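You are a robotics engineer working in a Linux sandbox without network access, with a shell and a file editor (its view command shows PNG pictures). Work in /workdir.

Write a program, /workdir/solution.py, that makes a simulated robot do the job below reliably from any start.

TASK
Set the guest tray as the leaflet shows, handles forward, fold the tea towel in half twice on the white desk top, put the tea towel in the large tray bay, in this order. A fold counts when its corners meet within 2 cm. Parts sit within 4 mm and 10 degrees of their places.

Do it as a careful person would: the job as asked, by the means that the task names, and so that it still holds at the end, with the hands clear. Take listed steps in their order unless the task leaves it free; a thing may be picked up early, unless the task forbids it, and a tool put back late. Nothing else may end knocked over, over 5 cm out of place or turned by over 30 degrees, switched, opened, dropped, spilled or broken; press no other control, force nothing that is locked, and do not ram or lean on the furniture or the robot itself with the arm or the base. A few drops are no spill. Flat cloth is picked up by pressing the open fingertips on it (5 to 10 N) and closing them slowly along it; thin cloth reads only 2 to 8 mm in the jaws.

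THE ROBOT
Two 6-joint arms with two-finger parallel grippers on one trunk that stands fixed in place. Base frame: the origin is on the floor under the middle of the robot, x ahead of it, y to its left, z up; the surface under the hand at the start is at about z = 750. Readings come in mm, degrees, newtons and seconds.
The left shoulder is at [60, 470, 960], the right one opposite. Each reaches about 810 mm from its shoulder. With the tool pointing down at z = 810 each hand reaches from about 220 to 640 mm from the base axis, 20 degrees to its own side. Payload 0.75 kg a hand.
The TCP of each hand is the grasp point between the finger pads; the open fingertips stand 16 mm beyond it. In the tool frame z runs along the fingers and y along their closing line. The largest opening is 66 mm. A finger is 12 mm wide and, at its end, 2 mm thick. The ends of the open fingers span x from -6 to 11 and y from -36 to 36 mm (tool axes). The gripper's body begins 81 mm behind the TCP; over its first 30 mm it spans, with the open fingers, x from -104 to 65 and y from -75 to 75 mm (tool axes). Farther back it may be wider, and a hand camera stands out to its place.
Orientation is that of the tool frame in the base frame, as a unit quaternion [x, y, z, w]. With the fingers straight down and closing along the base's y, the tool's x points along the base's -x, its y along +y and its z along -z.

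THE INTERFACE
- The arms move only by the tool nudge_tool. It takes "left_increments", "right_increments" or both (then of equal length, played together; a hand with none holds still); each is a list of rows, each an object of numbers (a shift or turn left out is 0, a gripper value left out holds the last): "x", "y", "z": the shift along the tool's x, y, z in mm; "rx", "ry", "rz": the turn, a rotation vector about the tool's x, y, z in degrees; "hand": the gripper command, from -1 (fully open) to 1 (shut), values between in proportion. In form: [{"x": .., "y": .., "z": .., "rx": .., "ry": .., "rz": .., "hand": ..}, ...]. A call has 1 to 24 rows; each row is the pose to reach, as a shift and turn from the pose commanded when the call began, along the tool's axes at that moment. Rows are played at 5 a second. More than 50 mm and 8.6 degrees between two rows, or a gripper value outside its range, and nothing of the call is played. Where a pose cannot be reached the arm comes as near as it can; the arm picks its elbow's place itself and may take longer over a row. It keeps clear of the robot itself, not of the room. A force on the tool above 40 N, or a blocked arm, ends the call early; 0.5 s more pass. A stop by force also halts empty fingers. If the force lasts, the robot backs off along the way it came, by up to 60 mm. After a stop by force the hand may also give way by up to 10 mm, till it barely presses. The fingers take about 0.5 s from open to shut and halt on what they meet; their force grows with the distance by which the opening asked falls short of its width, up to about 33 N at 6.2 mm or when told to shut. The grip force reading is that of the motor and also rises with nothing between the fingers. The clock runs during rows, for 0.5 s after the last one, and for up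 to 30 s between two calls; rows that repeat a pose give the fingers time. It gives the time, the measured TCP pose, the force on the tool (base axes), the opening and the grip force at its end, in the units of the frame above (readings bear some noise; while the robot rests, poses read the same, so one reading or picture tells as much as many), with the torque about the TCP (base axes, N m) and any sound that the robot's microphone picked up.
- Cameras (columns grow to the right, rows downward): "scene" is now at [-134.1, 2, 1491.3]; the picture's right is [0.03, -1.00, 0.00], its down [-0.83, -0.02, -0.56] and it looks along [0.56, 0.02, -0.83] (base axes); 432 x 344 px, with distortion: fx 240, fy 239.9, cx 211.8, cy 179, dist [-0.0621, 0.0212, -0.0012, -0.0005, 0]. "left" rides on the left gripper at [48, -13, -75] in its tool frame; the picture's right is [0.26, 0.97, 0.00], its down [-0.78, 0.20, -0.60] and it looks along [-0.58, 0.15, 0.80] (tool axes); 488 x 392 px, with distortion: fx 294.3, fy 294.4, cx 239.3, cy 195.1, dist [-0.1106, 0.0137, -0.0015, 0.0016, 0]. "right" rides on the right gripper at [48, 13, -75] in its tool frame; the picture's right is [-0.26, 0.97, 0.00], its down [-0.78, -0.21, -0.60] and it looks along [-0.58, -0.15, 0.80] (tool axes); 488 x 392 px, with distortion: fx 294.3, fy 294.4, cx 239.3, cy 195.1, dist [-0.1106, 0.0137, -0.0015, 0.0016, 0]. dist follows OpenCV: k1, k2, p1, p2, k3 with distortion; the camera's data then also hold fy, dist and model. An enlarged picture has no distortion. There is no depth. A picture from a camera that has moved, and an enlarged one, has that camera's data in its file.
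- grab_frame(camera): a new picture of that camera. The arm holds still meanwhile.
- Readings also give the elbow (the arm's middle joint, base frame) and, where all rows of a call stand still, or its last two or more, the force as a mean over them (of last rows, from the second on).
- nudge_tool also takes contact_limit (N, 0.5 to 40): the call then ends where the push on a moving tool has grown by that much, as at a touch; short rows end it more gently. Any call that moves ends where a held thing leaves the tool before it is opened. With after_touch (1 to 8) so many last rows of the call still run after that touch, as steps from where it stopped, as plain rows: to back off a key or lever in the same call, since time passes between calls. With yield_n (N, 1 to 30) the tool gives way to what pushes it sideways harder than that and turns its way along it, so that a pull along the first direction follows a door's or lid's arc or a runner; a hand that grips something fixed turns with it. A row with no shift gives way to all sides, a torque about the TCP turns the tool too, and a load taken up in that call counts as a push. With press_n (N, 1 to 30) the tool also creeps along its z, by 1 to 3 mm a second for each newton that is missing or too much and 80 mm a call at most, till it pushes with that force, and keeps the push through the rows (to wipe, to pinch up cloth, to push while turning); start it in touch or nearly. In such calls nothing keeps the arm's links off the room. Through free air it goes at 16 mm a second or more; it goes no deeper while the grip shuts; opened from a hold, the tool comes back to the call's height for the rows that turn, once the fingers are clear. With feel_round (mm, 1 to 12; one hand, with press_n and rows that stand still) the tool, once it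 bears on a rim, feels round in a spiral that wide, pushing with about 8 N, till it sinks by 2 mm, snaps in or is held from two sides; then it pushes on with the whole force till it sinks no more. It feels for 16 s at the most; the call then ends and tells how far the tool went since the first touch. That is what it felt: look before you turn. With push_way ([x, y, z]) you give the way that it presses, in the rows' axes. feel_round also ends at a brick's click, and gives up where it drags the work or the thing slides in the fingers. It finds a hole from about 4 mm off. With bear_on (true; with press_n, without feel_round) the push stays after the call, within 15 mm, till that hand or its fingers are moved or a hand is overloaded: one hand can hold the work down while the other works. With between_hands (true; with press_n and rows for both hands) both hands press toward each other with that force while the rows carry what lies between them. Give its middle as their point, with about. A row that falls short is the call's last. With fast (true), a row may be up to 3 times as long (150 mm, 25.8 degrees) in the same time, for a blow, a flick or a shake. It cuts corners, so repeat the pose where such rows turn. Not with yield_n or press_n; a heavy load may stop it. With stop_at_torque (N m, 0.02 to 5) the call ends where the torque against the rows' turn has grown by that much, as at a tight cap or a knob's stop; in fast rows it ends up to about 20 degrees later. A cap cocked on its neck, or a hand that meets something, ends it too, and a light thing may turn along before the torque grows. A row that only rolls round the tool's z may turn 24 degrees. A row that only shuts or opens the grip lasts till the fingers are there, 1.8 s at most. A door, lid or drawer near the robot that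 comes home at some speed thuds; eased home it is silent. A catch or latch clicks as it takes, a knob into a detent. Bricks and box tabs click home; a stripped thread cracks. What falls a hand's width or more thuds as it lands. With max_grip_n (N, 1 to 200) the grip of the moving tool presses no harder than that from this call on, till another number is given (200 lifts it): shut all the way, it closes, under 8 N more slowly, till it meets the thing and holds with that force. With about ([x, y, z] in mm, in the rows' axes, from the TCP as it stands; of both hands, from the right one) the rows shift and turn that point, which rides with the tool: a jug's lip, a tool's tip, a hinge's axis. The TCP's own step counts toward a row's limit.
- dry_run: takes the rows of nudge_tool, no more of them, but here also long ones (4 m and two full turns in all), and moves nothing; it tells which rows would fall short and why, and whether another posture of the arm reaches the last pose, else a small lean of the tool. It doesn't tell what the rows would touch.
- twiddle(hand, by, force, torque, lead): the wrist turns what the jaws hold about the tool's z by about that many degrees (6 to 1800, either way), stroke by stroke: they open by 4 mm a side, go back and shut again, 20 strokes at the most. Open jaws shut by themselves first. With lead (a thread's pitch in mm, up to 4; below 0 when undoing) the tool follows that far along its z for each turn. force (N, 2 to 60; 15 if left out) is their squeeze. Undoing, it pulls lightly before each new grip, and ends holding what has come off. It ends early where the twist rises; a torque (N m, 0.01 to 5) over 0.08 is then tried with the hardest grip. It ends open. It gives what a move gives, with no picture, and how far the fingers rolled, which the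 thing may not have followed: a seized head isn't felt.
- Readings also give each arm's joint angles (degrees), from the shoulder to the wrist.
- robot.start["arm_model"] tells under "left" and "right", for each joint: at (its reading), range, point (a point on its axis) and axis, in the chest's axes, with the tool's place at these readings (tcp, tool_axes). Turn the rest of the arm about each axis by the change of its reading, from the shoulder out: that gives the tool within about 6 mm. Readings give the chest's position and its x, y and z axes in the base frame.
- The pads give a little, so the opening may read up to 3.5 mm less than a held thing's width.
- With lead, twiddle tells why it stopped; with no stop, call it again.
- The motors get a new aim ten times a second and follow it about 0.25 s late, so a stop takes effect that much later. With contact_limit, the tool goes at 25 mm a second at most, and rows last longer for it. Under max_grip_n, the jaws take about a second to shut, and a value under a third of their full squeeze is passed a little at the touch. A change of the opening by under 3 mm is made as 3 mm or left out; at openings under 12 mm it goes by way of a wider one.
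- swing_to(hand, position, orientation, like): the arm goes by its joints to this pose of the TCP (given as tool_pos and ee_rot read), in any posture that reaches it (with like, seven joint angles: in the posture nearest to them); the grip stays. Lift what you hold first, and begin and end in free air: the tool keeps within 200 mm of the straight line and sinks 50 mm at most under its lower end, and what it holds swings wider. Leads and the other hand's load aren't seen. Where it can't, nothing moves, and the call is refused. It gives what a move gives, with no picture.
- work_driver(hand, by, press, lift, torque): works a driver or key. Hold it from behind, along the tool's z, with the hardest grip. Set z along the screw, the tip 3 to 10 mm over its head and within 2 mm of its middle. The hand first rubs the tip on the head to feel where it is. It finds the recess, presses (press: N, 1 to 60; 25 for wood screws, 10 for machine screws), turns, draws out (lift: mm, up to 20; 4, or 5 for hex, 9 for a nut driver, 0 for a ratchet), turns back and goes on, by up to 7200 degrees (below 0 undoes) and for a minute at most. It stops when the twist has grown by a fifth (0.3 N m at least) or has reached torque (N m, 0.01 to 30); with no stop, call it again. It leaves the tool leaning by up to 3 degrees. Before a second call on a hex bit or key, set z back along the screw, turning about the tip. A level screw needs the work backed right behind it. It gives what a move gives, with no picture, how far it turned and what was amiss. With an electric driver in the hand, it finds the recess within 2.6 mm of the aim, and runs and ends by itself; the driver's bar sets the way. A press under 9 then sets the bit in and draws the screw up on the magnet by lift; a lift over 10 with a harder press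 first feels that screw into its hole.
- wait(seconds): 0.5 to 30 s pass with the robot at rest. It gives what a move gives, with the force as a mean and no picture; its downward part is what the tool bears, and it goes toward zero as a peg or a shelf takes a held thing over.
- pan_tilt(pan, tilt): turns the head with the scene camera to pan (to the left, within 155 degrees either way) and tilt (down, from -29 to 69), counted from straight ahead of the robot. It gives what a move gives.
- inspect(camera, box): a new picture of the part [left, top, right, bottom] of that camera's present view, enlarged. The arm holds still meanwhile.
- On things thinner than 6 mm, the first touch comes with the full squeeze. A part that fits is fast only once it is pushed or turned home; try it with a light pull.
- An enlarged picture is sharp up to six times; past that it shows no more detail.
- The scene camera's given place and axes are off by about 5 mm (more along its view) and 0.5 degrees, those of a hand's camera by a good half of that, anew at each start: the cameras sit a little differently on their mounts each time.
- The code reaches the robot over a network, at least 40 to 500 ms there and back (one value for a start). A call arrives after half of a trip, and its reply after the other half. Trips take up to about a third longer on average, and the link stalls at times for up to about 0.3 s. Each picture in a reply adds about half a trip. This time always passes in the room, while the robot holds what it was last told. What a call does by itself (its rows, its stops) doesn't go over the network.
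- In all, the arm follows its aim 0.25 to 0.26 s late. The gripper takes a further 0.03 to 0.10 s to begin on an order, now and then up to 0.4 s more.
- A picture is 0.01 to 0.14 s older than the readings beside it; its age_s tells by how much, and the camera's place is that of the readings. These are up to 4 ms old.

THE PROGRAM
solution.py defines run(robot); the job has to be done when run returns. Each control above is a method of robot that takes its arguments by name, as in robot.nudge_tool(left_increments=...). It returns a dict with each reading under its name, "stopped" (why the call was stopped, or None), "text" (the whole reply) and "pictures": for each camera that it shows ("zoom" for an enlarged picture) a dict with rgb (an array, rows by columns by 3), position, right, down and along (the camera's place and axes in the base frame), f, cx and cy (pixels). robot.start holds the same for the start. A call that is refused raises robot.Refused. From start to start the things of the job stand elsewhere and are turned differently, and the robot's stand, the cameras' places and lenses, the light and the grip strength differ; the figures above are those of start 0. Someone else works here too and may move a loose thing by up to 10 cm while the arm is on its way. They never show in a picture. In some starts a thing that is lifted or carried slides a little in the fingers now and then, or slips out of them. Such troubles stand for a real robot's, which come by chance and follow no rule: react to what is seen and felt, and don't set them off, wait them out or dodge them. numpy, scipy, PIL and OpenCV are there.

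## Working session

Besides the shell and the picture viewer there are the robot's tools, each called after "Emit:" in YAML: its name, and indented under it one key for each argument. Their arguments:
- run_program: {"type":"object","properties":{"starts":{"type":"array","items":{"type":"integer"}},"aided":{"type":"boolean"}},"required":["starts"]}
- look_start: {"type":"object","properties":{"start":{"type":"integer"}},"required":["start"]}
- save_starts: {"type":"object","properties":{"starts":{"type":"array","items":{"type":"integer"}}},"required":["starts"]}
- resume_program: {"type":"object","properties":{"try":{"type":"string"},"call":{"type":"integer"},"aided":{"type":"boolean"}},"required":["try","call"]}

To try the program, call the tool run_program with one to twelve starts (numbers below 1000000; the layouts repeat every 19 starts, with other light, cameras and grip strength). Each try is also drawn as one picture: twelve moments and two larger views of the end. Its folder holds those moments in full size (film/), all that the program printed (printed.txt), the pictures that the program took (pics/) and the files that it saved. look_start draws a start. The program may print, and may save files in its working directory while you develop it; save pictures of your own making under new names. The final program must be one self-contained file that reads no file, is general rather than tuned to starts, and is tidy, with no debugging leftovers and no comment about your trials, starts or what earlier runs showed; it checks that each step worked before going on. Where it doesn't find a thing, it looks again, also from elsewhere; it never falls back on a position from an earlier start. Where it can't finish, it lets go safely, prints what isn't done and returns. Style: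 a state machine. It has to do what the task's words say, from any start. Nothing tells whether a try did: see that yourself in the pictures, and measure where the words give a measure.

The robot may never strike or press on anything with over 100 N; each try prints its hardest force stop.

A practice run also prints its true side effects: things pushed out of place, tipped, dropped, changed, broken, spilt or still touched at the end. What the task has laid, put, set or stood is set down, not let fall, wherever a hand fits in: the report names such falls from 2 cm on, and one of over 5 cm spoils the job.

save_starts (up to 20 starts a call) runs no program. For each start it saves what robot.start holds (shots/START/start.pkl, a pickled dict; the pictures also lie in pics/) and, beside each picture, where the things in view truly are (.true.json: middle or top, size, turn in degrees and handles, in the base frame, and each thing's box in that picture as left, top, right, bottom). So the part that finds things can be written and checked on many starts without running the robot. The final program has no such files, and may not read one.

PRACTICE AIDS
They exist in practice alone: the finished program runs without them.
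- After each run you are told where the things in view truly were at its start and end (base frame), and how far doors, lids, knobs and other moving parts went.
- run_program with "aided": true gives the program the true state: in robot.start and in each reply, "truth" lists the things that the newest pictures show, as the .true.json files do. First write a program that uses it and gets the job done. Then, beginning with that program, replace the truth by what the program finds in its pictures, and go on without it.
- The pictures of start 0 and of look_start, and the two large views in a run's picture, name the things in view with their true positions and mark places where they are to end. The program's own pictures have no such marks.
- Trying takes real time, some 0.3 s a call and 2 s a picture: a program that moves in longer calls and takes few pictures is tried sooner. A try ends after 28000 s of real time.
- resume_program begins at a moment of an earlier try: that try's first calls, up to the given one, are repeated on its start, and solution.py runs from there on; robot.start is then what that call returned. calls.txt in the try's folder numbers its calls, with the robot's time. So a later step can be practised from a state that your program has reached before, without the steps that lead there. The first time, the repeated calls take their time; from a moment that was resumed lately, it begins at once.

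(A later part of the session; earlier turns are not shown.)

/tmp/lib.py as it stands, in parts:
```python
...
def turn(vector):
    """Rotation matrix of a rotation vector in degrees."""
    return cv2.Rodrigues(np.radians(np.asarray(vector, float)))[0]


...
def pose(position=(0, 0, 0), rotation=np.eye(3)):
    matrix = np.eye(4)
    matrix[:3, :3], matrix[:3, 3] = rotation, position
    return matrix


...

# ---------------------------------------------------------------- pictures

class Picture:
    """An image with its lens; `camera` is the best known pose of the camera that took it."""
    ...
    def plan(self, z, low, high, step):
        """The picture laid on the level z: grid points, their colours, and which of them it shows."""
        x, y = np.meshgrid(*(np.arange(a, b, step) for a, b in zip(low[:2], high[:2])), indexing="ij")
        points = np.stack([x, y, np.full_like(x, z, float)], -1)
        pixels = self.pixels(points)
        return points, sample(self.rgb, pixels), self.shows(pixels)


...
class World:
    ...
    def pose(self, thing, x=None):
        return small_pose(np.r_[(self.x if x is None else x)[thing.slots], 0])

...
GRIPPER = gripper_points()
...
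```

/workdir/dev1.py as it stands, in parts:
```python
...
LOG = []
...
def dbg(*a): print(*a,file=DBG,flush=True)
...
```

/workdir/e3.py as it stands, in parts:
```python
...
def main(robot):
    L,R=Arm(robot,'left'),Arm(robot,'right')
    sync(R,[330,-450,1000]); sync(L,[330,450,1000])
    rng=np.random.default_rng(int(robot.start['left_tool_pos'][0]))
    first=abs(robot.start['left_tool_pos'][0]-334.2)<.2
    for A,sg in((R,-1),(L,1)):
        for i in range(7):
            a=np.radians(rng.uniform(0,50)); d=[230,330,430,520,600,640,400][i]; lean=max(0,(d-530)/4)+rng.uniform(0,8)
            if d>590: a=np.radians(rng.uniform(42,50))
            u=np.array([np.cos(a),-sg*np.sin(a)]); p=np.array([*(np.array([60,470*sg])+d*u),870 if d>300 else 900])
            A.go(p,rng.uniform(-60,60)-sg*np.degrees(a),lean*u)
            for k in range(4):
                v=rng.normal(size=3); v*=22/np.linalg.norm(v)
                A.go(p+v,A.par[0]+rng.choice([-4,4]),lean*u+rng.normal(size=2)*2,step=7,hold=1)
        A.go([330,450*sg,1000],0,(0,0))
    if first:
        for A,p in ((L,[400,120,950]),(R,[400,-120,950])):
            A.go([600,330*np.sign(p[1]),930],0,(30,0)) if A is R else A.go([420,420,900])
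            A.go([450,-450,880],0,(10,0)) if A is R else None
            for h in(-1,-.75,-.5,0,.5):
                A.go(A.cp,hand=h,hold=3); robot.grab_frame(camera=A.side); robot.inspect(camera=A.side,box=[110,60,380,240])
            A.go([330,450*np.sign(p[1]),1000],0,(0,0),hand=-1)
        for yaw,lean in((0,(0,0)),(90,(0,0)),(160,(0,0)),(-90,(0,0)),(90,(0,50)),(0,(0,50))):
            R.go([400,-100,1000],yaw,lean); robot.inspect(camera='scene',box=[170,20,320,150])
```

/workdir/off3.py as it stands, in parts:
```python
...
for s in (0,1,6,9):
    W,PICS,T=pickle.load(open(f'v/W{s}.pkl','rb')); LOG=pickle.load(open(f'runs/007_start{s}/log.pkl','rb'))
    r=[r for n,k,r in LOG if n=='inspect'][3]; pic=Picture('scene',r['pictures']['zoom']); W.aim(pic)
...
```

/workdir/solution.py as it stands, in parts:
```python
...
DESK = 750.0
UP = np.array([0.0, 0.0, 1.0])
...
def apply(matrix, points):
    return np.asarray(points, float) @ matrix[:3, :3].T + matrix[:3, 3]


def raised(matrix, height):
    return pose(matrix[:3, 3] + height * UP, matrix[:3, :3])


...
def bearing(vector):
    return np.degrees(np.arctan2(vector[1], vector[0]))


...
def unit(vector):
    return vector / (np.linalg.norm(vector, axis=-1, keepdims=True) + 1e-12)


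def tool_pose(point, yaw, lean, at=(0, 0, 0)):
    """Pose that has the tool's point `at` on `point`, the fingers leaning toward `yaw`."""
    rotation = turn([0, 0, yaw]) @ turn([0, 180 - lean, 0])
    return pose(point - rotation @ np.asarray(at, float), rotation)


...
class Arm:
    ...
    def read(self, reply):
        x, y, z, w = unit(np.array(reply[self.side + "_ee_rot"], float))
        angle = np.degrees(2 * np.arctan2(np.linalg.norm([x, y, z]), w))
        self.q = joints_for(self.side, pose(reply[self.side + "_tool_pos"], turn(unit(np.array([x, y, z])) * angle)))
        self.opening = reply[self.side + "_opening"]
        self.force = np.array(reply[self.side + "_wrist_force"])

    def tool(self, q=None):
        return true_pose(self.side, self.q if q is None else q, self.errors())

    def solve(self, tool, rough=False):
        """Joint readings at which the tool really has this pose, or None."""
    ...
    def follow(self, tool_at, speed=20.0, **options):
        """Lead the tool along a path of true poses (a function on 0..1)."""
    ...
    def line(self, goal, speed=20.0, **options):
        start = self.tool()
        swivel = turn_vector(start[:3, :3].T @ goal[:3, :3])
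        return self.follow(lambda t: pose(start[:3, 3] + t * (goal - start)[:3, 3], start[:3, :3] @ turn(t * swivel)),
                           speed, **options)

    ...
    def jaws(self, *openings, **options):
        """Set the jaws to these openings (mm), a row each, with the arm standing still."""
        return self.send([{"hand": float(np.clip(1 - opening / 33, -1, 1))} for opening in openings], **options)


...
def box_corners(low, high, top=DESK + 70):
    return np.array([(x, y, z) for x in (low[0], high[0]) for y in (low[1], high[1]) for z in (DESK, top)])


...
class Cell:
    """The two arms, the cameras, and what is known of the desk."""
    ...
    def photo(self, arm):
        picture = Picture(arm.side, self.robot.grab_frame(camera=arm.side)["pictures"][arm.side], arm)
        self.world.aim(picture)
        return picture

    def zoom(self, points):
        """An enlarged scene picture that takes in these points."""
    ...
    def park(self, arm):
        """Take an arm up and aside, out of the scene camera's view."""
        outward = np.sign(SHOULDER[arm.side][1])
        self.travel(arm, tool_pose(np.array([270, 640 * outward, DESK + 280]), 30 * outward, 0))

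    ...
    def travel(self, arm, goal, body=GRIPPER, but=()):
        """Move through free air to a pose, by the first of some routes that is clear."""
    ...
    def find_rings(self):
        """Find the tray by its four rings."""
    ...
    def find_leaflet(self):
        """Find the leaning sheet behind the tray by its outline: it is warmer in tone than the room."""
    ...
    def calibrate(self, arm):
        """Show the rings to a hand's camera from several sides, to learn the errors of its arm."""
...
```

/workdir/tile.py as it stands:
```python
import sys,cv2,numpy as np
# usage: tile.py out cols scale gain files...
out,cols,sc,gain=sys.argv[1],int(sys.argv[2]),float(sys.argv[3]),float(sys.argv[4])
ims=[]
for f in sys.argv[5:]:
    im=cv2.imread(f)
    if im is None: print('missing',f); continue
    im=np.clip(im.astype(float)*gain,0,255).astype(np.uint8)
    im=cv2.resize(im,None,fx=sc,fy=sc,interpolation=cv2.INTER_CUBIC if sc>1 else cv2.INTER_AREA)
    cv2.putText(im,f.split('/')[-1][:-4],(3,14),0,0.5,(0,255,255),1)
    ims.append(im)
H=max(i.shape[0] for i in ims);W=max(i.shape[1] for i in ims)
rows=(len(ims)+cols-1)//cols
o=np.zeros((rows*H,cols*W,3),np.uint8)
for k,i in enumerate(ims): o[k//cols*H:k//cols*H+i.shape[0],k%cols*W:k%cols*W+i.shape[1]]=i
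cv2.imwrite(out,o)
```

```bash
cd /workdir && cat > cl.py <<'E'
import os
def towel(robot,tag=''):
    for t in robot.truth:
        if t['name']=='tea towel': dbg('  towel',tag,np.array(t['own_corners']).astype(int).tolist(),t['lies_open'],t['top_z'],{k:v for k,v in t.items() if k not in('name','centre','corners','own_corners','lies_open','top_z','box')}); return np.array(t['own_corners'],float)
def snap(C,tag=''):
    C.zoom(box_corners((220,150),(760,630),760)); return towel(C.robot,tag)
def away(C,tag=''):
    L=C.arms['left']; L.line(raised(L.tool(),40)); C.travel(L,tool_pose(np.array([200,700,DESK+200]),50,0)); return snap(C,tag)
def tip_pose(C,g,yaw,lean=None):
    L=C.arms['left']
    for l in ([lean] if lean is not None else range(0,60,2)):
        at=(2.7+4.8*min(l/6,1),0,16); T=tool_pose(np.array(g,float),yaw,l,at); q=L.solve(T)
        if q is not None and q[2]>34: break
    return T,at,l
def downway(L): return (L.tool()[:3,:3].T@-UP).tolist()
def pinch(C,g,yaw,w=24,N=7,z=DESK+2,lean=None):
    L=C.arms['left']; g=np.array([g[0],g[1],z]); T,at,lean=tip_pose(C,g,yaw,lean)
    C.travel(L,raised(T,45)); L.jaws(w,w); L.line(raised(T,8)); L.line(raised(T,1),6)
    def st(tag): t=L.tool(); dbg('   ',tag,len(LOG)-1,'lean',lean,'tips',apply(t,at)-g,'roll',round(np.degrees(t[2,1]),2),'F',L.force,'open',L.opening,C.robot.clock)
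    st('over'); L.jaws(*[w]*8,press_n=N,push_way=downway(L)); st('pressed')
    L.jaws(*np.linspace(w,0,int(w/4)+1),0,0,press_n=N,push_way=downway(L)); st('closed'); C.photo(L); L.last_way*=0
    return g,yaw,lean
def carry(C,held,goal,yaw1,height,speed=14,shots=(.5,1),shape=1.0,lean1=None):
    L=C.arms['left']; g,yaw0,lean0=held; goal=np.array(goal,float); lean1=tip_pose(C,goal,yaw1,lean1)[2]
    def at(t):
        s=(1-np.cos(np.pi*t))/2; p=g+s*(goal-g)+UP*height*np.sin(np.pi*t)**shape if 0<t<1 else g+s*(goal-g)
        l=lean0+s*(lean1-lean0); y=yaw0+s*(yaw1-yaw0)
        T=tool_pose(p,y,l,(2.7+4.8*min(l/6,1),0,16))
        while L.solve(T) is None or L.solve(T)[2]<24:
            l+=.5; T=tool_pose(p,y,l,(2.7+4.8*min(l/6,1),0,16))
        return T
    a=0
    for b in shots:
        r=L.follow(lambda t:at(a+t*(b-a)),speed); a=b; dbg('    carried',b,r,'open',L.opening,'F',L.force); C.photo(L); snap(C)
    return goal,yaw1,lean1
def release(C,w=30):
    L=C.arms['left']; L.jaws(w/2,w,w); L.line(raised(L.tool(),30),8); C.photo(L)
def setup(robot):
    C=Cell(robot); L,R=C.arms['left'],C.arms['right']; W=C.world
    C.park(L); C.find_rings(); C.find_leaflet(); C.calibrate(L); dbg('CALLS',len(LOG)-1,os.getcwd())
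    return C
def layout(robot):
    X=[232,315,313,327,328,265,303,340,247,221,303,300,290,302,312,322,224,296,294]; Y=[465,513,558,587,583,469,545,605,527,493,492,528,517,592,589,473,506,602,572]
    c=towel(robot,'start')[0]; return int(np.argmin(np.hypot(np.array(X)-c[0],np.array(Y)-c[1])))
def axes(c): return unit((c[2]+c[3]-c[0]-c[1])*[1,1,0]),unit((c[0]+c[3]-c[1]-c[2])*[1,1,0])
E
cat > e6.py <<'E'
def main(robot):
    k=layout(robot); C=setup(robot); c=c0=away(C,'begin'); u,v=axes(c); yaw=bearing(u); dbg('VARIANT',k)
    def corner(i,j,first,height,across):
        su=1 if i in(0,1) else -1; sv=1 if i in(1,2) else -1
        c=snap(C); g=c[i]+(14*su*u+18*sv*v if first else 12*unit((c[[1,0,3,2][i] if not across else [3,2,1,0][i]]-c[i])*[1,1,0]))
        h=pinch(C,g,yaw,24,z=DESK+2)
        su=1 if j in(0,1) else -1; sv=1 if j in(1,2) else -1
        carry(C,h,c[j]*[1,1,0]+14*su*u+10*sv*v+UP*(DESK+10),yaw,height); release(C); away(C,'after')
    def mid(height):
        h=pinch(C,(c[2]+c[3])/2-16*u,yaw,24); carry(C,h,(c[0]+c[1])/2*[1,1,0]+8*u+UP*(DESK+10),yaw,height,shots=(.35,.6,1)); release(C); away(C,'after')
    if k==2: corner(1,0,1,90,1); corner(2,3,0,70,1)
    if k==13: corner(2,3,1,90,1); corner(1,0,0,70,1)
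    if k==17: mid(130)
    if k==3: mid(45)
    if k==4: corner(2,1,1,100,0); corner(3,0,0,80,0)
E
cat > mk.sh <<'E'
cd /workdir; cat src/[a-z]_*.py dev1.py "$@" > solution.py; python3 -c "compile(open('solution.py').read(),'s','exec')"; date
E
sh mk.sh cl.py e6.py
```

```text
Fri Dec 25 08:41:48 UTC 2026
```

Emit:
run_program:
  starts: [2,13,17,3,4]
  aided: true

```text
start 2: the program ran to its end; ended at 105 s after 65 calls; force stops 0; side effects: none; picture: runs/009_start2/film.png
truly, at the start (base frame, mm): guest tray middle [408.0, 26.0, 760.0], turned -93.0 degrees; red cup holder middle [467.0, -189.0, 776.0], turned -179.0 degrees; small white cup middle [305.0, -298.0, 786.0], turned -89.0 degrees; yellow cup holder middle [303.0, -193.0, 776.0], turned -179.0 degrees; small white cup middle [296.0, -388.0, 780.0], turned -143.0 degrees; green cup holder middle [467.0, -397.0, 770.0], turned -1.0 degrees; small white cup middle [583.0, -402.0, 780.0], turned 150.0 degrees; blue cup holder middle [385.0, -191.0, 776.0], turned -179.0 degrees; small white cup middle [386.0, -290.0, 786.0], turned -3.0 degrees; tea towel middle [519.0, 411.0, 751.0], its own corners [[313.0, 558.0, 752.0], [311.0, 263.0, 751.0], [728.0, 264.0, 754.0], [725.0, 561.0, 752.0]], 99% lying open; white desk top top [507.0, 35.0, 750.0], turned -90.0 degrees; large tray bay top [353.0, 30.0, 755.0], turned -93.0 degrees; cup board middle [424.0, -245.0, 753.0], turned -89.0 degrees
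truly, at the end (base frame, mm): guest tray middle [408.0, 26.0, 760.0], turned -93.0 degrees; red cup holder middle [467.0, -189.0, 776.0], turned -179.0 degrees; small white cup middle [305.0, -298.0, 786.0], turned -89.0 degrees; yellow cup holder middle [303.0, -193.0, 776.0], turned -179.0 degrees; small white cup middle [296.0, -388.0, 780.0], turned -143.0 degrees; green cup holder middle [467.0, -397.0, 770.0], turned -1.0 degrees; small white cup middle [583.0, -402.0, 780.0], turned 150.0 degrees; blue cup holder middle [385.0, -191.0, 776.0], turned -179.0 degrees; small white cup middle [386.0, -290.0, 786.0], turned -3.0 degrees; tea towel middle [495.0, 457.0, 754.0], its own corners [[314.0, 608.0, 752.0], [320.0, 545.0, 754.0], [615.0, 261.0, 754.0], [721.0, 529.0, 752.0]], 68% lying open; white desk top top [507.0, 35.0, 750.0], turned -90.0 degrees; large tray bay top [353.0, 30.0, 755.0], turned -93.0 degrees; cup board middle [424.0, -245.0, 753.0], turned -89.0 degrees
real 250 cpu 3

start 13: the program ran to its end; ended at 104 s after 64 calls; force stops 0; side effects: none; picture: runs/009_start13/film.png
truly, at the start (base frame, mm): guest tray middle [413.0, 27.0, 760.0], turned -92.0 degrees; red cup holder middle [458.0, -195.0, 776.0], turned 180.0 degrees; small white cup middle [294.0, -300.0, 786.0], turned -90.0 degrees; yellow cup holder middle [294.0, -195.0, 776.0], turned 180.0 degrees; small white cup middle [324.0, -408.0, 780.0], turned -148.0 degrees; green cup holder middle [540.0, -195.0, 776.0], turned 180.0 degrees; small white cup middle [458.0, -300.0, 786.0], turned -90.0 degrees; blue cup holder middle [376.0, -195.0, 776.0], turned 180.0 degrees; small white cup middle [636.0, -386.0, 780.0], turned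 -70.0 degrees; tea towel middle [498.0, 432.0, 751.0], its own corners [[302.0, 592.0, 752.0], [281.0, 298.0, 751.0], [697.0, 271.0, 754.0], [713.0, 568.0, 752.0]], 99% lying open; white desk top top [507.0, 34.0, 750.0], turned -90.0 degrees; large tray bay top [359.0, 29.0, 755.0], turned -92.0 degrees; cup board middle [414.0, -250.0, 753.0], turned -90.0 degrees
truly, at the end (base frame, mm): guest tray middle [413.0, 27.0, 760.0], turned -92.0 degrees; red cup holder middle [458.0, -195.0, 776.0], turned 180.0 degrees; small white cup middle [294.0, -300.0, 786.0], turned -90.0 degrees; yellow cup holder middle [294.0, -195.0, 776.0], turned 180.0 degrees; small white cup middle [324.0, -408.0, 780.0], turned -148.0 degrees; green cup holder middle [540.0, -195.0, 776.0], turned 180.0 degrees; small white cup middle [458.0, -300.0, 786.0], turned -90.0 degrees; blue cup holder middle [376.0, -195.0, 776.0], turned 180.0 degrees; small white cup middle [636.0, -386.0, 780.0], turned -70.0 degrees; tea towel middle [508.0, 514.0, 752.0], its own corners [[314.0, 611.0, 752.0], [308.0, 563.0, 762.0], [701.0, 585.0, 757.0], [724.0, 576.0, 752.0]], 52% lying open; white desk top top [507.0, 34.0, 750.0], turned -90.0 degrees; large tray bay top [359.0, 29.0, 755.0], turned -92.0 degrees; cup board middle [414.0, -250.0, 753.0], turned -90.0 degrees
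real 273 cpu 3

start 17: the program crashed; ended at 48 s after 25 calls; force stops 1, the hardest at 40 N; side effects: none; picture: runs/009_start17/film.png
truly, at the start (base frame, mm): guest tray middle [405.0, 37.0, 760.0], turned -94.0 degrees; red cup holder middle [441.0, -184.0, 776.0], turned -178.0 degrees; small white cup middle [385.0, -290.0, 786.0], turned -7.0 degrees; yellow cup holder middle [277.0, -191.0, 776.0], turned -178.0 degrees; small white cup middle [396.0, -393.0, 780.0], turned -8.0 degrees; green cup holder middle [523.0, -180.0, 776.0], turned -178.0 degrees; small white cup middle [481.0, -280.0, 786.0], turned -4.0 degrees; blue cup holder middle [359.0, -187.0, 776.0], turned -178.0 degrees; small white cup middle [672.0, -338.0, 780.0], turned -37.0 degrees; tea towel middle [497.0, 448.0, 751.0], its own corners [[296.0, 602.0, 752.0], [284.0, 307.0, 751.0], [701.0, 294.0, 754.0], [708.0, 591.0, 752.0]], 99% lying open; white desk top top [507.0, 35.0, 750.0], turned -90.0 degrees; large tray bay top [350.0, 41.0, 755.0], turned -94.0 degrees; cup board middle [399.0, -240.0, 753.0], turned -88.0 degrees; tray leaflet middle [696.0, -52.0, 883.0], turned -89.0 degrees
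truly, at the end (base frame, mm): guest tray middle [405.0, 37.0, 760.0], turned -94.0 degrees; red cup holder middle [441.0, -184.0, 776.0], turned -178.0 degrees; small white cup middle [385.0, -290.0, 786.0], turned -7.0 degrees; yellow cup holder middle [277.0, -191.0, 776.0], turned -178.0 degrees; small white cup middle [396.0, -393.0, 780.0], turned -8.0 degrees; green cup holder middle [523.0, -180.0, 776.0], turned -178.0 degrees; small white cup middle [481.0, -280.0, 786.0], turned -4.0 degrees; blue cup holder middle [359.0, -187.0, 776.0], turned -178.0 degrees; small white cup middle [672.0, -338.0, 780.0], turned -37.0 degrees; tea towel middle [497.0, 448.0, 751.0], its own corners [[296.0, 602.0, 752.0], [284.0, 307.0, 751.0], [701.0, 294.0, 754.0], [708.0, 591.0, 752.0]], 99% lying open; white desk top top [507.0, 35.0, 750.0], turned -90.0 degrees; large tray bay top [350.0, 41.0, 755.0], turned -94.0 degrees; cup board middle [399.0, -240.0, 753.0], turned -88.0 degrees; tray leaflet middle [696.0, -52.0, 883.0], turned -89.0 degrees
real 66 cpu 2
Traceback (most recent call last):
  File "solution.py", line 835, in run
    try: main(Rec(robot))
         ~~~~^^^^^^^^^^^^
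  File "solution.py", line 895, in main
    if k==17: mid(130)
              ~~~^^^^^
  File "solution.py", line 892, in mid
    h=pinch(C,(c[2]+c[3])/2-16*u,yaw,24); carry(C,h,(c[0]+c[1])/2*[1,1,0]+8*u+UP*(DESK+10),yaw,height,shots=(.35,.6,1)); release(C); away(C,'after')
  File "solution.py", line 855, in pinch
    C.travel(L,raised(T,45)); L.jaws(w,w); L.line(raised(T,8)); L.line(raised(T,1),6)
    ~~~~~~~~^^^^^^^^^^^^^^^^
  File "solution.py", line 733, in travel
    arm.swing(max(rated, key=lambda pair: pair[0])[1])
    ~~~~~~~~~^^^^^^^^^^^^^^^^^^^^^^^^^^^^^^^^^^^^^^^^^
  File "solution.py", line 214, in swing
    raise Trouble(f"the {self.side} arm was stopped: {stopped}")
<run_path>.Trouble: the left arm was stopped: stopped in row 6 (left hand): the force on the tool passed its limit at 40 N (the readings are from after the stop); the commanded pose is now the measured one

start 3: the program ran to its end; ended at 96 s after 46 calls; force stops 0; side effects: none; picture: runs/009_start3/film.png
truly, at the start (base frame, mm): guest tray middle [401.0, 16.0, 760.0], turned -89.0 degrees; red cup holder middle [472.0, -419.0, 770.0], turned -106.0 degrees; small white cup middle [294.0, -300.0, 786.0], turned -90.0 degrees; yellow cup holder middle [294.0, -195.0, 776.0], turned 180.0 degrees; small white cup middle [460.0, -302.0, 786.0], turned -69.0 degrees; green cup holder middle [478.0, -196.0, 776.0], turned 119.0 degrees; small white cup middle [674.0, -350.0, 780.0], turned 1.0 degrees; blue cup holder middle [376.0, -195.0, 776.0], turned 180.0 degrees; small white cup middle [540.0, -300.0, 786.0], turned -90.0 degrees; tea towel middle [502.0, 405.0, 751.0], its own corners [[327.0, 587.0, 752.0], [270.0, 297.0, 751.0], [680.0, 222.0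, 754.0], [732.0, 515.0, 752.0]], 99% lying open; white desk top top [507.0, 34.0, 750.0], turned -90.0 degrees; large tray bay top [346.0, 15.0, 755.0], turned -89.0 degrees; cup board middle [414.0, -250.0, 753.0], turned -90.0 degrees; tray leaflet middle [704.0, -37.0, 883.0], turned -88.0 degrees
truly, at the end (base frame, mm): guest tray middle [401.0, 16.0, 760.0], turned -89.0 degrees; red cup holder middle [472.0, -419.0, 770.0], turned -106.0 degrees; small white cup middle [294.0, -300.0, 786.0], turned -90.0 degrees; yellow cup holder middle [294.0, -195.0, 776.0], turned 180.0 degrees; small white cup middle [460.0, -302.0, 786.0], turned -69.0 degrees; green cup holder middle [478.0, -196.0, 776.0], turned 119.0 degrees; small white cup middle [674.0, -350.0, 780.0], turned 1.0 degrees; blue cup holder middle [376.0, -195.0, 776.0], turned 180.0 degrees; small white cup middle [540.0, -300.0, 786.0], turned -90.0 degrees; tea towel middle [380.0, 426.0, 753.0], its own corners [[329.0, 588.0, 752.0], [275.0, 294.0, 751.0], [396.0, 363.0, 756.0], [433.0, 454.0, 754.0]], 43% lying open; white desk top top [507.0, 34.0, 750.0], turned -90.0 degrees; large tray bay top [346.0, 15.0, 755.0], turned -89.0 degrees; cup board middle [414.0, -250.0, 753.0], turned -90.0 degrees; tray leaflet middle [704.0, -37.0, 883.0], turned -88.0 degrees
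real 244 cpu 3

start 4: the program ran to its end; ended at 124 s after 64 calls; force stops 0; side effects: none; picture: runs/009_start4/film.png
truly, at the start (base frame, mm): guest tray middle [408.0, 18.0, 760.0], turned -93.0 degrees; red cup holder middle [521.0, -428.0, 770.0], turned -84.0 degrees; small white cup middle [294.0, -300.0, 786.0], turned -90.0 degrees; yellow cup holder middle [350.0, -421.0, 770.0], turned 107.0 degrees; small white cup middle [386.0, -288.0, 786.0], turned -80.0 degrees; green cup holder middle [540.0, -195.0, 776.0], turned -180.0 degrees; small white cup middle [696.0, -331.0, 780.0], turned -74.0 degrees; blue cup holder middle [376.0, -195.0, 776.0], turned -180.0 degrees; small white cup middle [485.0, -294.0, 786.0], turned -11.0 degrees; tea towel middle [503.0, 400.0, 751.0], its own corners [[328.0, 583.0, 752.0], [271.0, 293.0, 751.0], [681.0, 217.0, 754.0], [733.0, 509.0, 752.0]], 99% lying open; white desk top top [507.0, 35.0, 750.0], turned -90.0 degrees; large tray bay top [354.0, 21.0, 755.0], turned -93.0 degrees; cup board middle [414.0, -250.0, 753.0], turned -90.0 degrees; tray leaflet middle [703.0, -58.0, 883.0], turned -89.0 degrees
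truly, at the end (base frame, mm): guest tray middle [408.0, 18.0, 760.0], turned -93.0 degrees; red cup holder middle [521.0, -428.0, 770.0], turned -84.0 degrees; small white cup middle [294.0, -300.0, 786.0], turned -90.0 degrees; yellow cup holder middle [350.0, -421.0, 770.0], turned 107.0 degrees; small white cup middle [386.0, -288.0, 786.0], turned -80.0 degrees; green cup holder middle [540.0, -195.0, 776.0], turned -180.0 degrees; small white cup middle [696.0, -331.0, 780.0], turned -74.0 degrees; blue cup holder middle [376.0, -195.0, 776.0], turned -180.0 degrees; small white cup middle [485.0, -294.0, 786.0], turned -11.0 degrees; tea towel middle [401.0, 383.0, 753.0], its own corners [[340.0, 579.0, 752.0], [246.0, 298.0, 751.0], [280.0, 281.0, 768.0], [537.0, 304.0, 752.0]], 55% lying open; white desk top top [507.0, 35.0, 750.0], turned -90.0 degrees; large tray bay top [354.0, 21.0, 755.0], turned -93.0 degrees; cup board middle [414.0, -250.0, 753.0], turned -90.0 degrees; tray leaflet middle [703.0, -58.0, 883.0], turned -89.0 degrees
real 308 cpu 3
```

```bash
cd /workdir && for s in 2 13 3 4; do echo == $s; grep -v learn runs/009_start$s/dbg.txt | cut -c1-160 | grep -v over; ls runs/009_start$s/pics | grep png | tail -n +12 | tr '\n' ' '; done; tail -5 runs/009_start17/calls.txt | cut -c1-200; python3 tile.py v/t1.png 2 1 1.3 runs/009_start17/film/1[01]*.png
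```

```text
== 2
  towel start [[313, 558, 752], [311, 263, 751], [728, 264, 754], [725, 561, 752]] 0.99 762.0 {}
CALLS 19 /workdir/runs/009_start2
  towel begin [[313, 558, 752], [311, 263, 751], [728, 264, 754], [725, 561, 752]] 0.99 762.0 {}
VARIANT 2
  towel  [[313, 558, 752], [311, 263, 751], [728, 264, 754], [725, 561, 752]] 0.99 762.0 {}
    pressed 29 lean 0 tips [ 0.2  0.2 -0.1] roll -0.29 F [-0.5 -0.4  6. ] open 24.1 52.2
    closed 30 lean 0 tips [ 0.4  0.3 -0.2] roll -0.29 F [-0.8 -0.7  8.9] open 2.2 55.2
    carried 0.5 None open 2.2 F [ 3.  -1.5  0.7]
  towel  [[311, 600, 752], [309, 414, 833], [668, 241, 751], [721, 535, 752]] 0.83 850.0 {}
    carried 1 None open 2.2 F [ 0.3 -0.6  1.8]
  towel  [[312, 609, 752], [316, 542, 754], [609, 269, 754], [720, 531, 752]] 0.67 772.0 {}
  towel after [[313, 609, 752], [316, 548, 757], [609, 269, 754], [720, 531, 752]] 0.67 771.0 {}
  towel  [[313, 609, 752], [316, 548, 757], [609, 269, 754], [720, 531, 752]] 0.67 771.0 {}
    pressed 50 lean 0 tips [ 5.  -1.7  1.3] roll -0.41 F [-6.5  2.2  8.3] open 24.5 83.1
    closed 51 lean 0 tips [ 7.8 -2.1  1. ] roll -0.52 F [0.9 0.5 9.5] open 0.0 86.5
    carried 0.5 None open 0.0 F [-3.7  0.8  0.7]
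  towel  [[314, 608, 752], [320, 545, 754], [615, 261, 754], [721, 529, 752]] 0.68 772.0 {}
    carried 1 None open 0.0 F [-9.4 -1.6  1.5]
  towel  [[314, 608, 752], [320, 545, 754], [615, 261, 754], [721, 529, 752]] 0.68 772.0 {}
  towel after [[314, 608, 752], [320, 545, 754], [615, 261, 754], [721, 529, 752]] 0.68 772.0 {}
021_left.png 024_left.png 029_zoom.png 030_zoom.png 039_left.png 042_left.png 043_zoom.png 045_left.png 046_zoom.png 050_left.png 054_zoom.png 055_zoom.png 065_left.png 068_left.png 069_zoom.png 071_left.png 072_zoom.png 076_left.png 081_zoom.png == 13
  towel start [[302, 592, 752], [281, 298, 751], [697, 271, 754], [713, 568, 752]] 0.99 762.0 {}
CALLS 19 /workdir/runs/009_start13
  towel begin [[302, 592, 752], [281, 298, 751], [697, 271, 754], [713, 568, 752]] 0.99 762.0 {}
VARIANT 13
  towel  [[302, 592, 752], [281, 298, 751], [697, 271, 754], [713, 568, 752]] 0.99 762.0 {}
    pressed 30 lean 20 tips [ 1.  -0.6  1.7] roll -0.26 F [-6.7  2.2  7.9] open 23.9 52.6
    closed 31 lean 20 tips [ 2.6 -2.8  1.8] roll -0.23 F [-3.7  1.3  8.9] open 2.1 55.2
    carried 0.5 None open 2.1 F [ 3.3 -0.8 -2.2]
  towel  [[308, 579, 752], [320, 281, 751], [690, 410, 817], [723, 580, 752]] 0.82 827.0 {}
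    carried 1 None open 2.1 F [ 0.5 -0.3  2. ]
  towel  [[310, 577, 752], [395, 308, 751], [710, 541, 761], [725, 586, 752]] 0.62 773.0 {}
  towel after [[310, 577, 752], [395, 308, 751], [711, 551, 768], [725, 586, 752]] 0.62 773.0 {}
  towel  [[310, 577, 752], [395, 308, 751], [711, 551, 768], [725, 586, 752]] 0.62 773.0 {}
    pressed 50 lean 0 tips [ 2.9 -2.4 -0.3] roll -0.35 F [-1.3  0.1  6.5] open 24.2 82.3
    closed 51 lean 0 tips [ 4.9 -4.7 -0.2] roll -0.46 F [-2.5  1.3  8.5] open 1.4 90.2
    carried 0.5 None open 1.4 F [ 3.6 -1.2 -1.3]
  towel  [[308, 572, 752], [353, 441, 819], [713, 545, 765], [724, 586, 752]] 0.53 825.0 {}
    carried 1 None open 1.4 F [ 0.9 -0.2  2. ]
  towel  [[314, 611, 752], [312, 564, 759], [701, 585, 757], [724, 577, 752]] 0.52 769.0 {}
  towel after [[314, 611, 752], [308, 563, 762], [701, 585, 757], [724, 576, 752]] 0.52 765.0 {}
021_left.png 024_left.png 029_zoom.png 030_zoom.png 040_left.png 043_left.png 044_zoom.png 046_left.png 047_zoom.png 051_left.png 055_zoom.png 056_zoom.png 065_left.png 067_left.png 068_zoom.png 071_left.png 072_zoom.png 075_left.png 079_zoom.png == 3
  towel start [[327, 587, 752], [270, 297, 751], [680, 222, 754], [732, 515, 752]] 0.99 762.0 {}
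CALLS 19 /workdir/runs/009_start3
  towel begin [[327, 587, 752], [270, 297, 751], [680, 222, 754], [732, 515, 752]] 0.99 762.0 {}
VARIANT 3
    pressed 29 lean 16 tips [ 6.9 -1.5  1.4] roll 0.14 F [-6.1  1.6  9.4] open 24.6 63.9
    closed 30 lean 16 tips [ 8.3 -2.4  1.1] roll 0.35 F [-0.9  0.4  8.6] open 2.2 71.5
    carried 0.35 None open 2.2 F [ 6.2 -2.  -2.3]
  towel  [[334, 587, 752], [281, 293, 751], [667, 312, 754], [695, 441, 752]] 0.82 785.0 {}
    carried 0.6 None open 2.2 F [ 4.1 -0.9 -1.2]
  towel  [[334, 587, 752], [281, 293, 751], [524, 357, 766], [551, 434, 764]] 0.55 809.0 {}
    carried 1 None open 2.2 F [-0.3 -0.5  2.3]
  towel  [[329, 588, 752], [275, 294, 751], [399, 369, 755], [432, 454, 754]] 0.43 773.0 {}
  towel after [[329, 588, 752], [275, 294, 751], [396, 363, 756], [433, 454, 754]] 0.43 773.0 {}
022_left.png 024_left.png 030_zoom.png 041_left.png 043_left.png 044_zoom.png 047_left.png 048_zoom.png 050_left.png 052_zoom.png 055_left.png 060_zoom.png == 4
  towel start [[328, 583, 752], [271, 293, 751], [681, 217, 754], [733, 509, 752]] 0.99 762.0 {}
CALLS 19 /workdir/runs/009_start4
  towel begin [[328, 583, 752], [271, 293, 751], [681, 217, 754], [733, 509, 752]] 0.99 762.0 {}
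VARIANT 4
  towel  [[328, 583, 752], [271, 293, 751], [681, 217, 754], [733, 509, 752]] 0.99 762.0 {}
    pressed 30 lean 20 tips [ 7.8 -3.7  2.6] roll -0.41 F [-7.5  2.1  8. ] open 23.8 58.3
    closed 31 lean 20 tips [10.4 -5.2  2.7] roll -0.92 F [-5.7  2.3  8.8] open 2.2 61.4
    carried 0.5 None open 2.2 F [ 4.6 -2.4 -1.8]
  towel  [[338, 577, 752], [279, 285, 751], [482, 255, 836], [675, 385, 752]] 0.71 848.0 {}
    carried 1 None open 2.2 F [ 1.8 -0.6  1.7]
  towel  [[340, 579, 752], [245, 298, 751], [291, 289, 756], [537, 312, 752]] 0.54 770.0 {}
  towel after [[340, 579, 752], [245, 298, 751], [280, 285, 770], [537, 312, 752]] 0.54 773.0 {}
  towel  [[340, 579, 752], [245, 298, 751], [280, 285, 770], [537, 312, 752]] 0.54 773.0 {}
    pressed 50 lean 0 tips [ 1.3 -0.8  0.4] roll -0.18 F [-3.4  0.7  8.6] open 24.3 99.0
    closed 51 lean 0 tips [ 2.6 -0.9  0.2] roll -0.27 F [0.4 0.8 8.3] open 0.5 106.5
    carried 0.5 None open 0.0 F [ 4.3 -0.8 -2.3]
  towel  [[340, 579, 752], [245, 298, 751], [280, 281, 768], [537, 304, 752]] 0.55 773.0 {}
    carried 1 None open 0.0 F [0.4 0.1 0.8]
  towel  [[340, 579, 752], [245, 298, 751], [280, 281, 768], [537, 304, 752]] 0.55 773.0 {}
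  towel after [[340, 579, 752], [246, 298, 751], [280, 281, 768], [537, 304, 752]] 0.55 773.0 {}
022_left.png 024_left.png 029_zoom.png 030_zoom.png 041_left.png 044_left.png 045_zoom.png 048_left.png 049_zoom.png 053_left.png 057_zoom.png 058_zoom.png 068_left.png 070_left.png 071_zoom.png 074_left.png 075_zoom.png 078_left.png 082_zoom.png 21 39.4 s nudge_tool
22 42.8 s nudge_tool
23 46.1 s nudge_tool
24 46.4 s inspect
25 48.3 s nudge_tool
```

```bash
cd /workdir && P=runs/009_start2/pics; Q=runs/009_start13/pics; R=runs/009_start3/pics; S=runs/009_start4/pics; python3 tile.py v/t1.png 4 0.9 1.4 $P/043_zoom.png $P/054_zoom.png $Q/044_zoom.png $Q/055_zoom.png $Q/068_zoom.png $Q/079_zoom.png $R/044_zoom.png $R/060_zoom.png $S/045_zoom.png $S/057_zoom.png $Q/040_left.png $Q/046_left.png; python3 tile.py v/t2.png 2 0.7 1.3 runs/009_start17/film/1[01]*.png
```

```text
(no output)
```

View /workdir/v/t1.png

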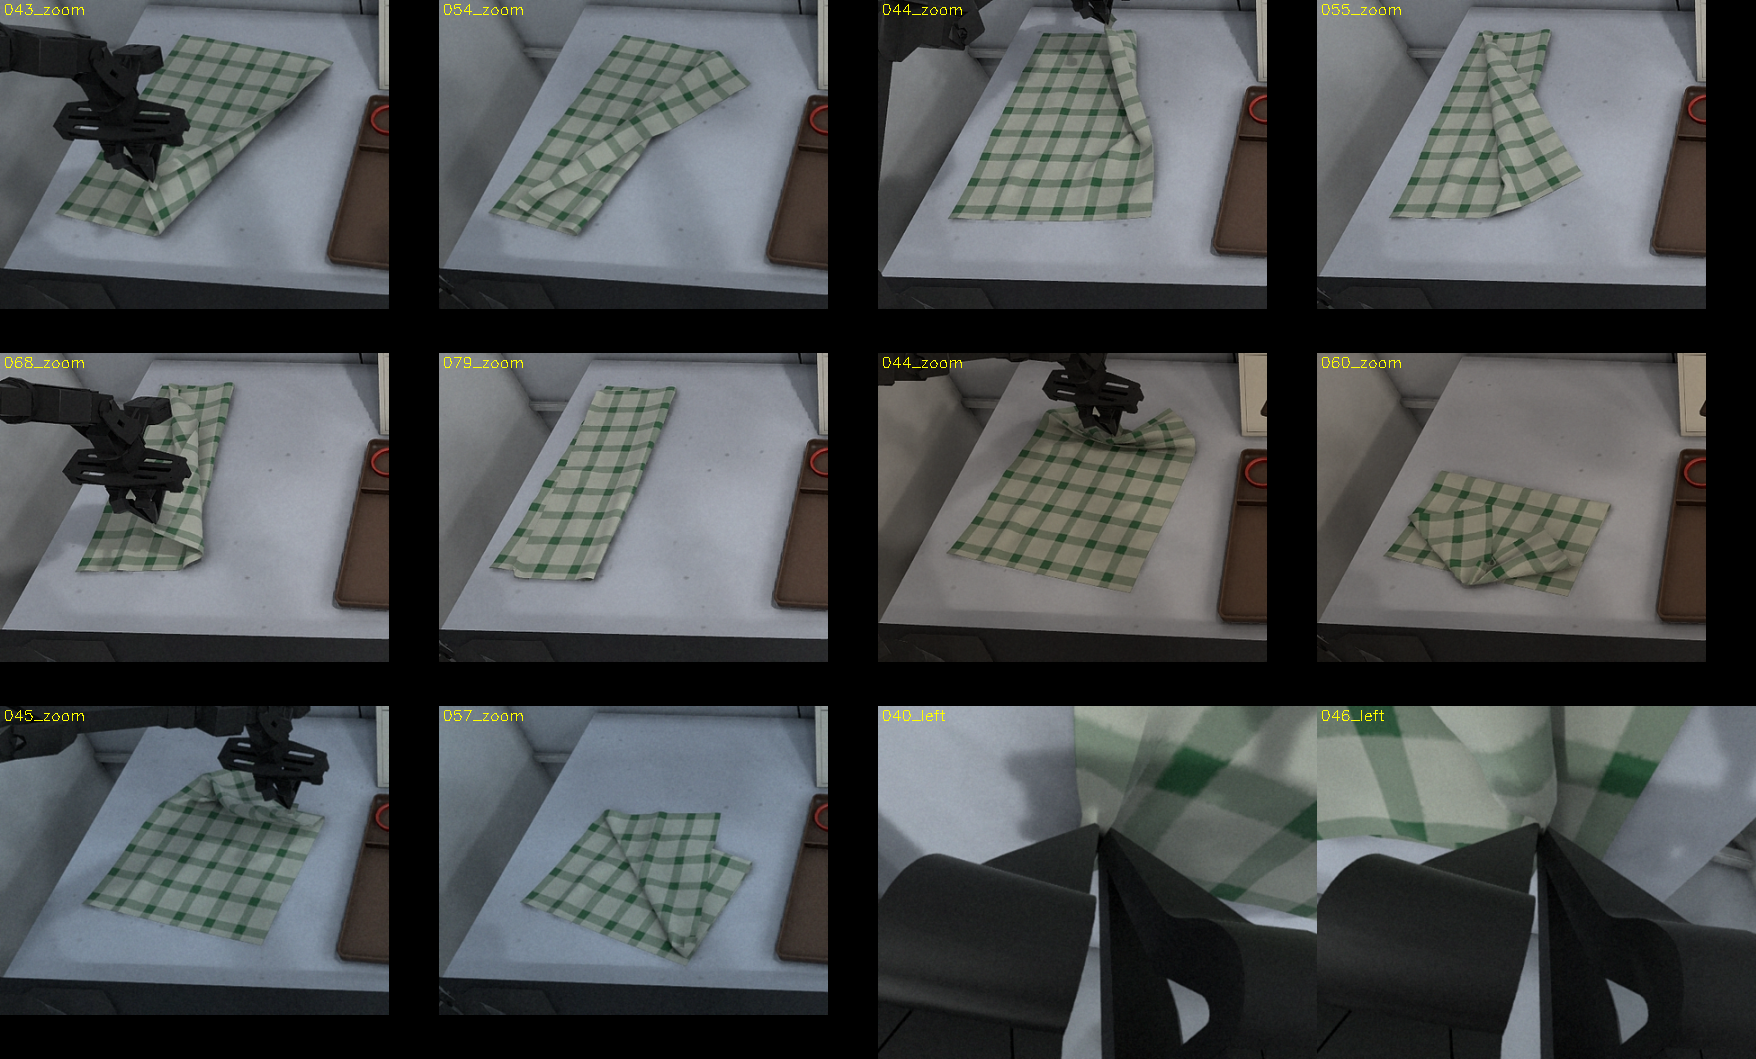

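View /workdir/v/t2.png

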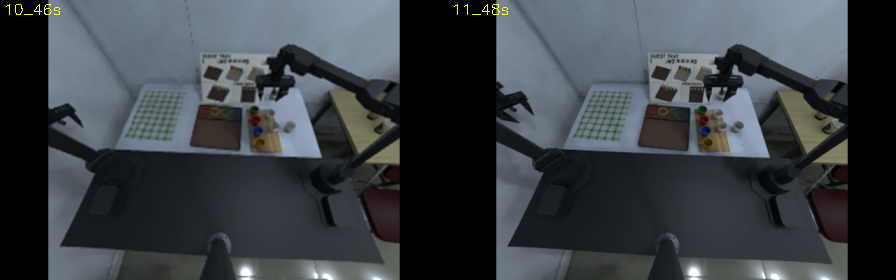

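```bash
cd /workdir && P=runs/009_start2/pics; Q=runs/009_start13/pics; python3 tile.py v/t1.png 4 0.8 1.4 $P/039_left.png $P/042_left.png $P/045_left.png $P/050_left.png $Q/040_left.png $Q/043_left.png $Q/046_left.png $Q/051_left.png $Q/065_left.png $Q/067_left.png $Q/071_left.png $Q/075_left.png; python3 tile.py v/t2.png 5 0.7 1.3 $(for s in 0 1 2 3 6 8 9 12 17 18; do ls shots/$s/pics/*scene.png; done)
```

```text
(no output)
```

View /workdir/v/t1.png

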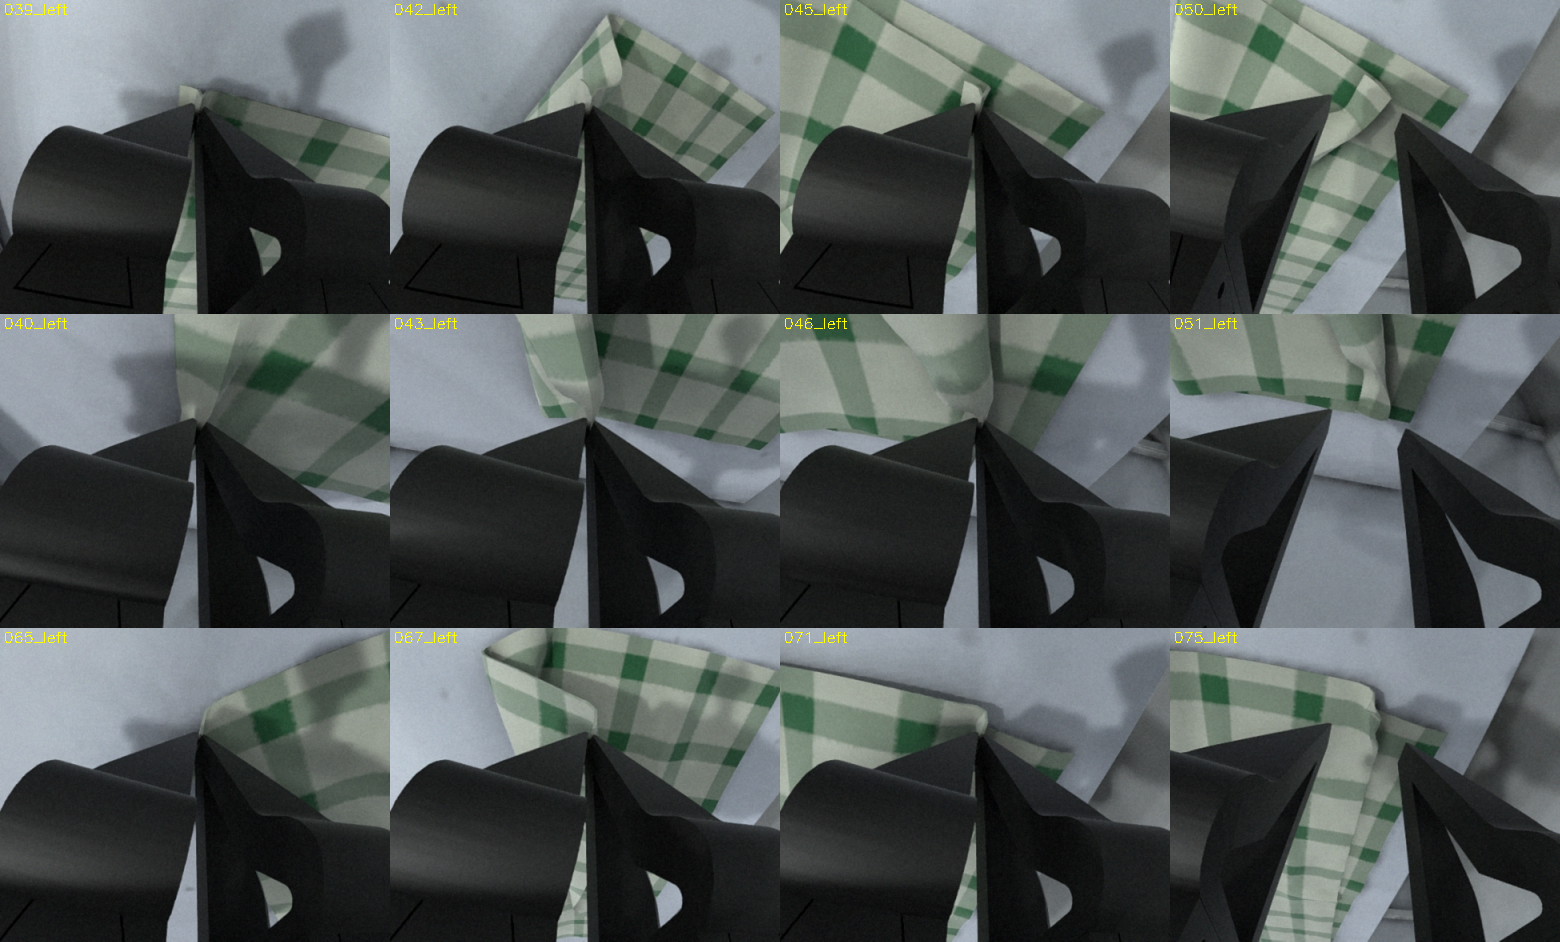

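View /workdir/v/t2.png

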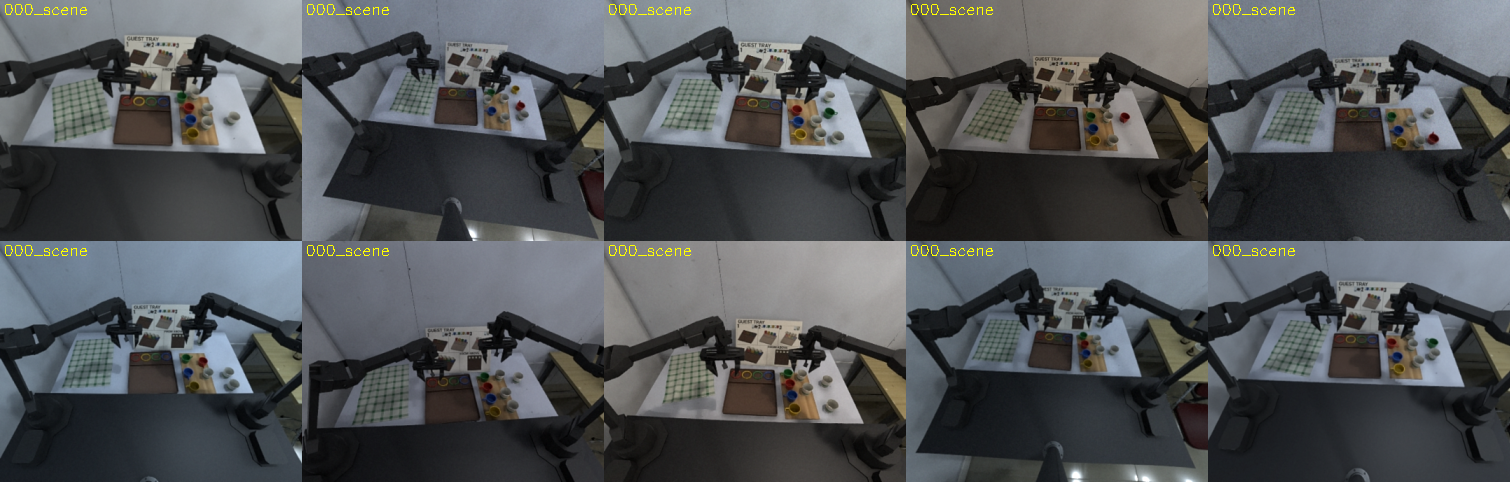

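```bash
cd /workdir && cat > an9.py <<'E'
import sys,json,glob,pickle; sys.path.insert(0,'/tmp')
from lib import *
np.set_printoptions(linewidth=200, suppress=True, precision=1)
L=pickle.load(open('runs/009_start17/log.pkl','rb'))
for n,k,r in L[-4:]:
    if 'left_tool_pos' in r:
        x,y,z,w=unit(np.array(r['left_ee_rot'])); T=pose(r['left_tool_pos'],turn(unit(np.array([x,y,z]))*np.degrees(2*np.arctan2(np.linalg.norm([x,y,z]),w))))
        P=apply(T,GRIPPER); print(n,r['left_tool_pos'],r['left_wrist_force'],r['left_elbow'],P[P[:,1].argmax()],r['stopped'])
rows=[]
for s in (0,1,3,5,6,8,9):
    L=pickle.load(open(f'runs/007_start{s}/log.pkl','rb'))
    z=[r['pictures']['zoom'] for n,k,r in L if n=='inspect'][2]
    p=Picture('scene',z); pts,rgb,sh=p.plan(751,(190,120),(800,680),2.5)
    r,g,b=np.moveaxis(rgb,-1,0); S=rgb.sum(-1)+20
    f1=(g-b)/S; f2=(g-r)/S
    f1-=np.median(f1[sh][f1[sh]<np.percentile(f1[sh],50)]); f2-=np.median(f2[sh])
    im=np.vstack([np.clip(rgb*1.4,0,255)[::-1,::-1,::-1]]+[np.repeat(np.clip(100+f*2000,0,255)[::-1,::-1,None],3,2) for f in (f1,f2)])
    rows.append(im)
cv2.imwrite('v/t1.png',np.hstack(rows).astype(np.uint8))
E
python3 an9.py
```

```text
nudge_tool [450.0, 623.7, 984.9] [5.3, 1.3, 1.2] [167.8, 524.0, 1241.0] [ 445.2  720.9 1086.3] None
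nudge_tool [202.2, 706.0, 954.6] [2.1, 3.1, 0.6] [53.9, 460.9, 1266.0] [ 251.6  797.5 1042.9] None
nudge_tool [280.3, 730.0, 957.7] [2.6, 2.2, -0.2] [91.0, 506.0, 1262.0] [ 339.6  812.8 1048.4] stopped in row 6 (left hand): the force on the tool passed its limit at 40 N (the readings are from after the stop); the commanded pose is now the measured one
```

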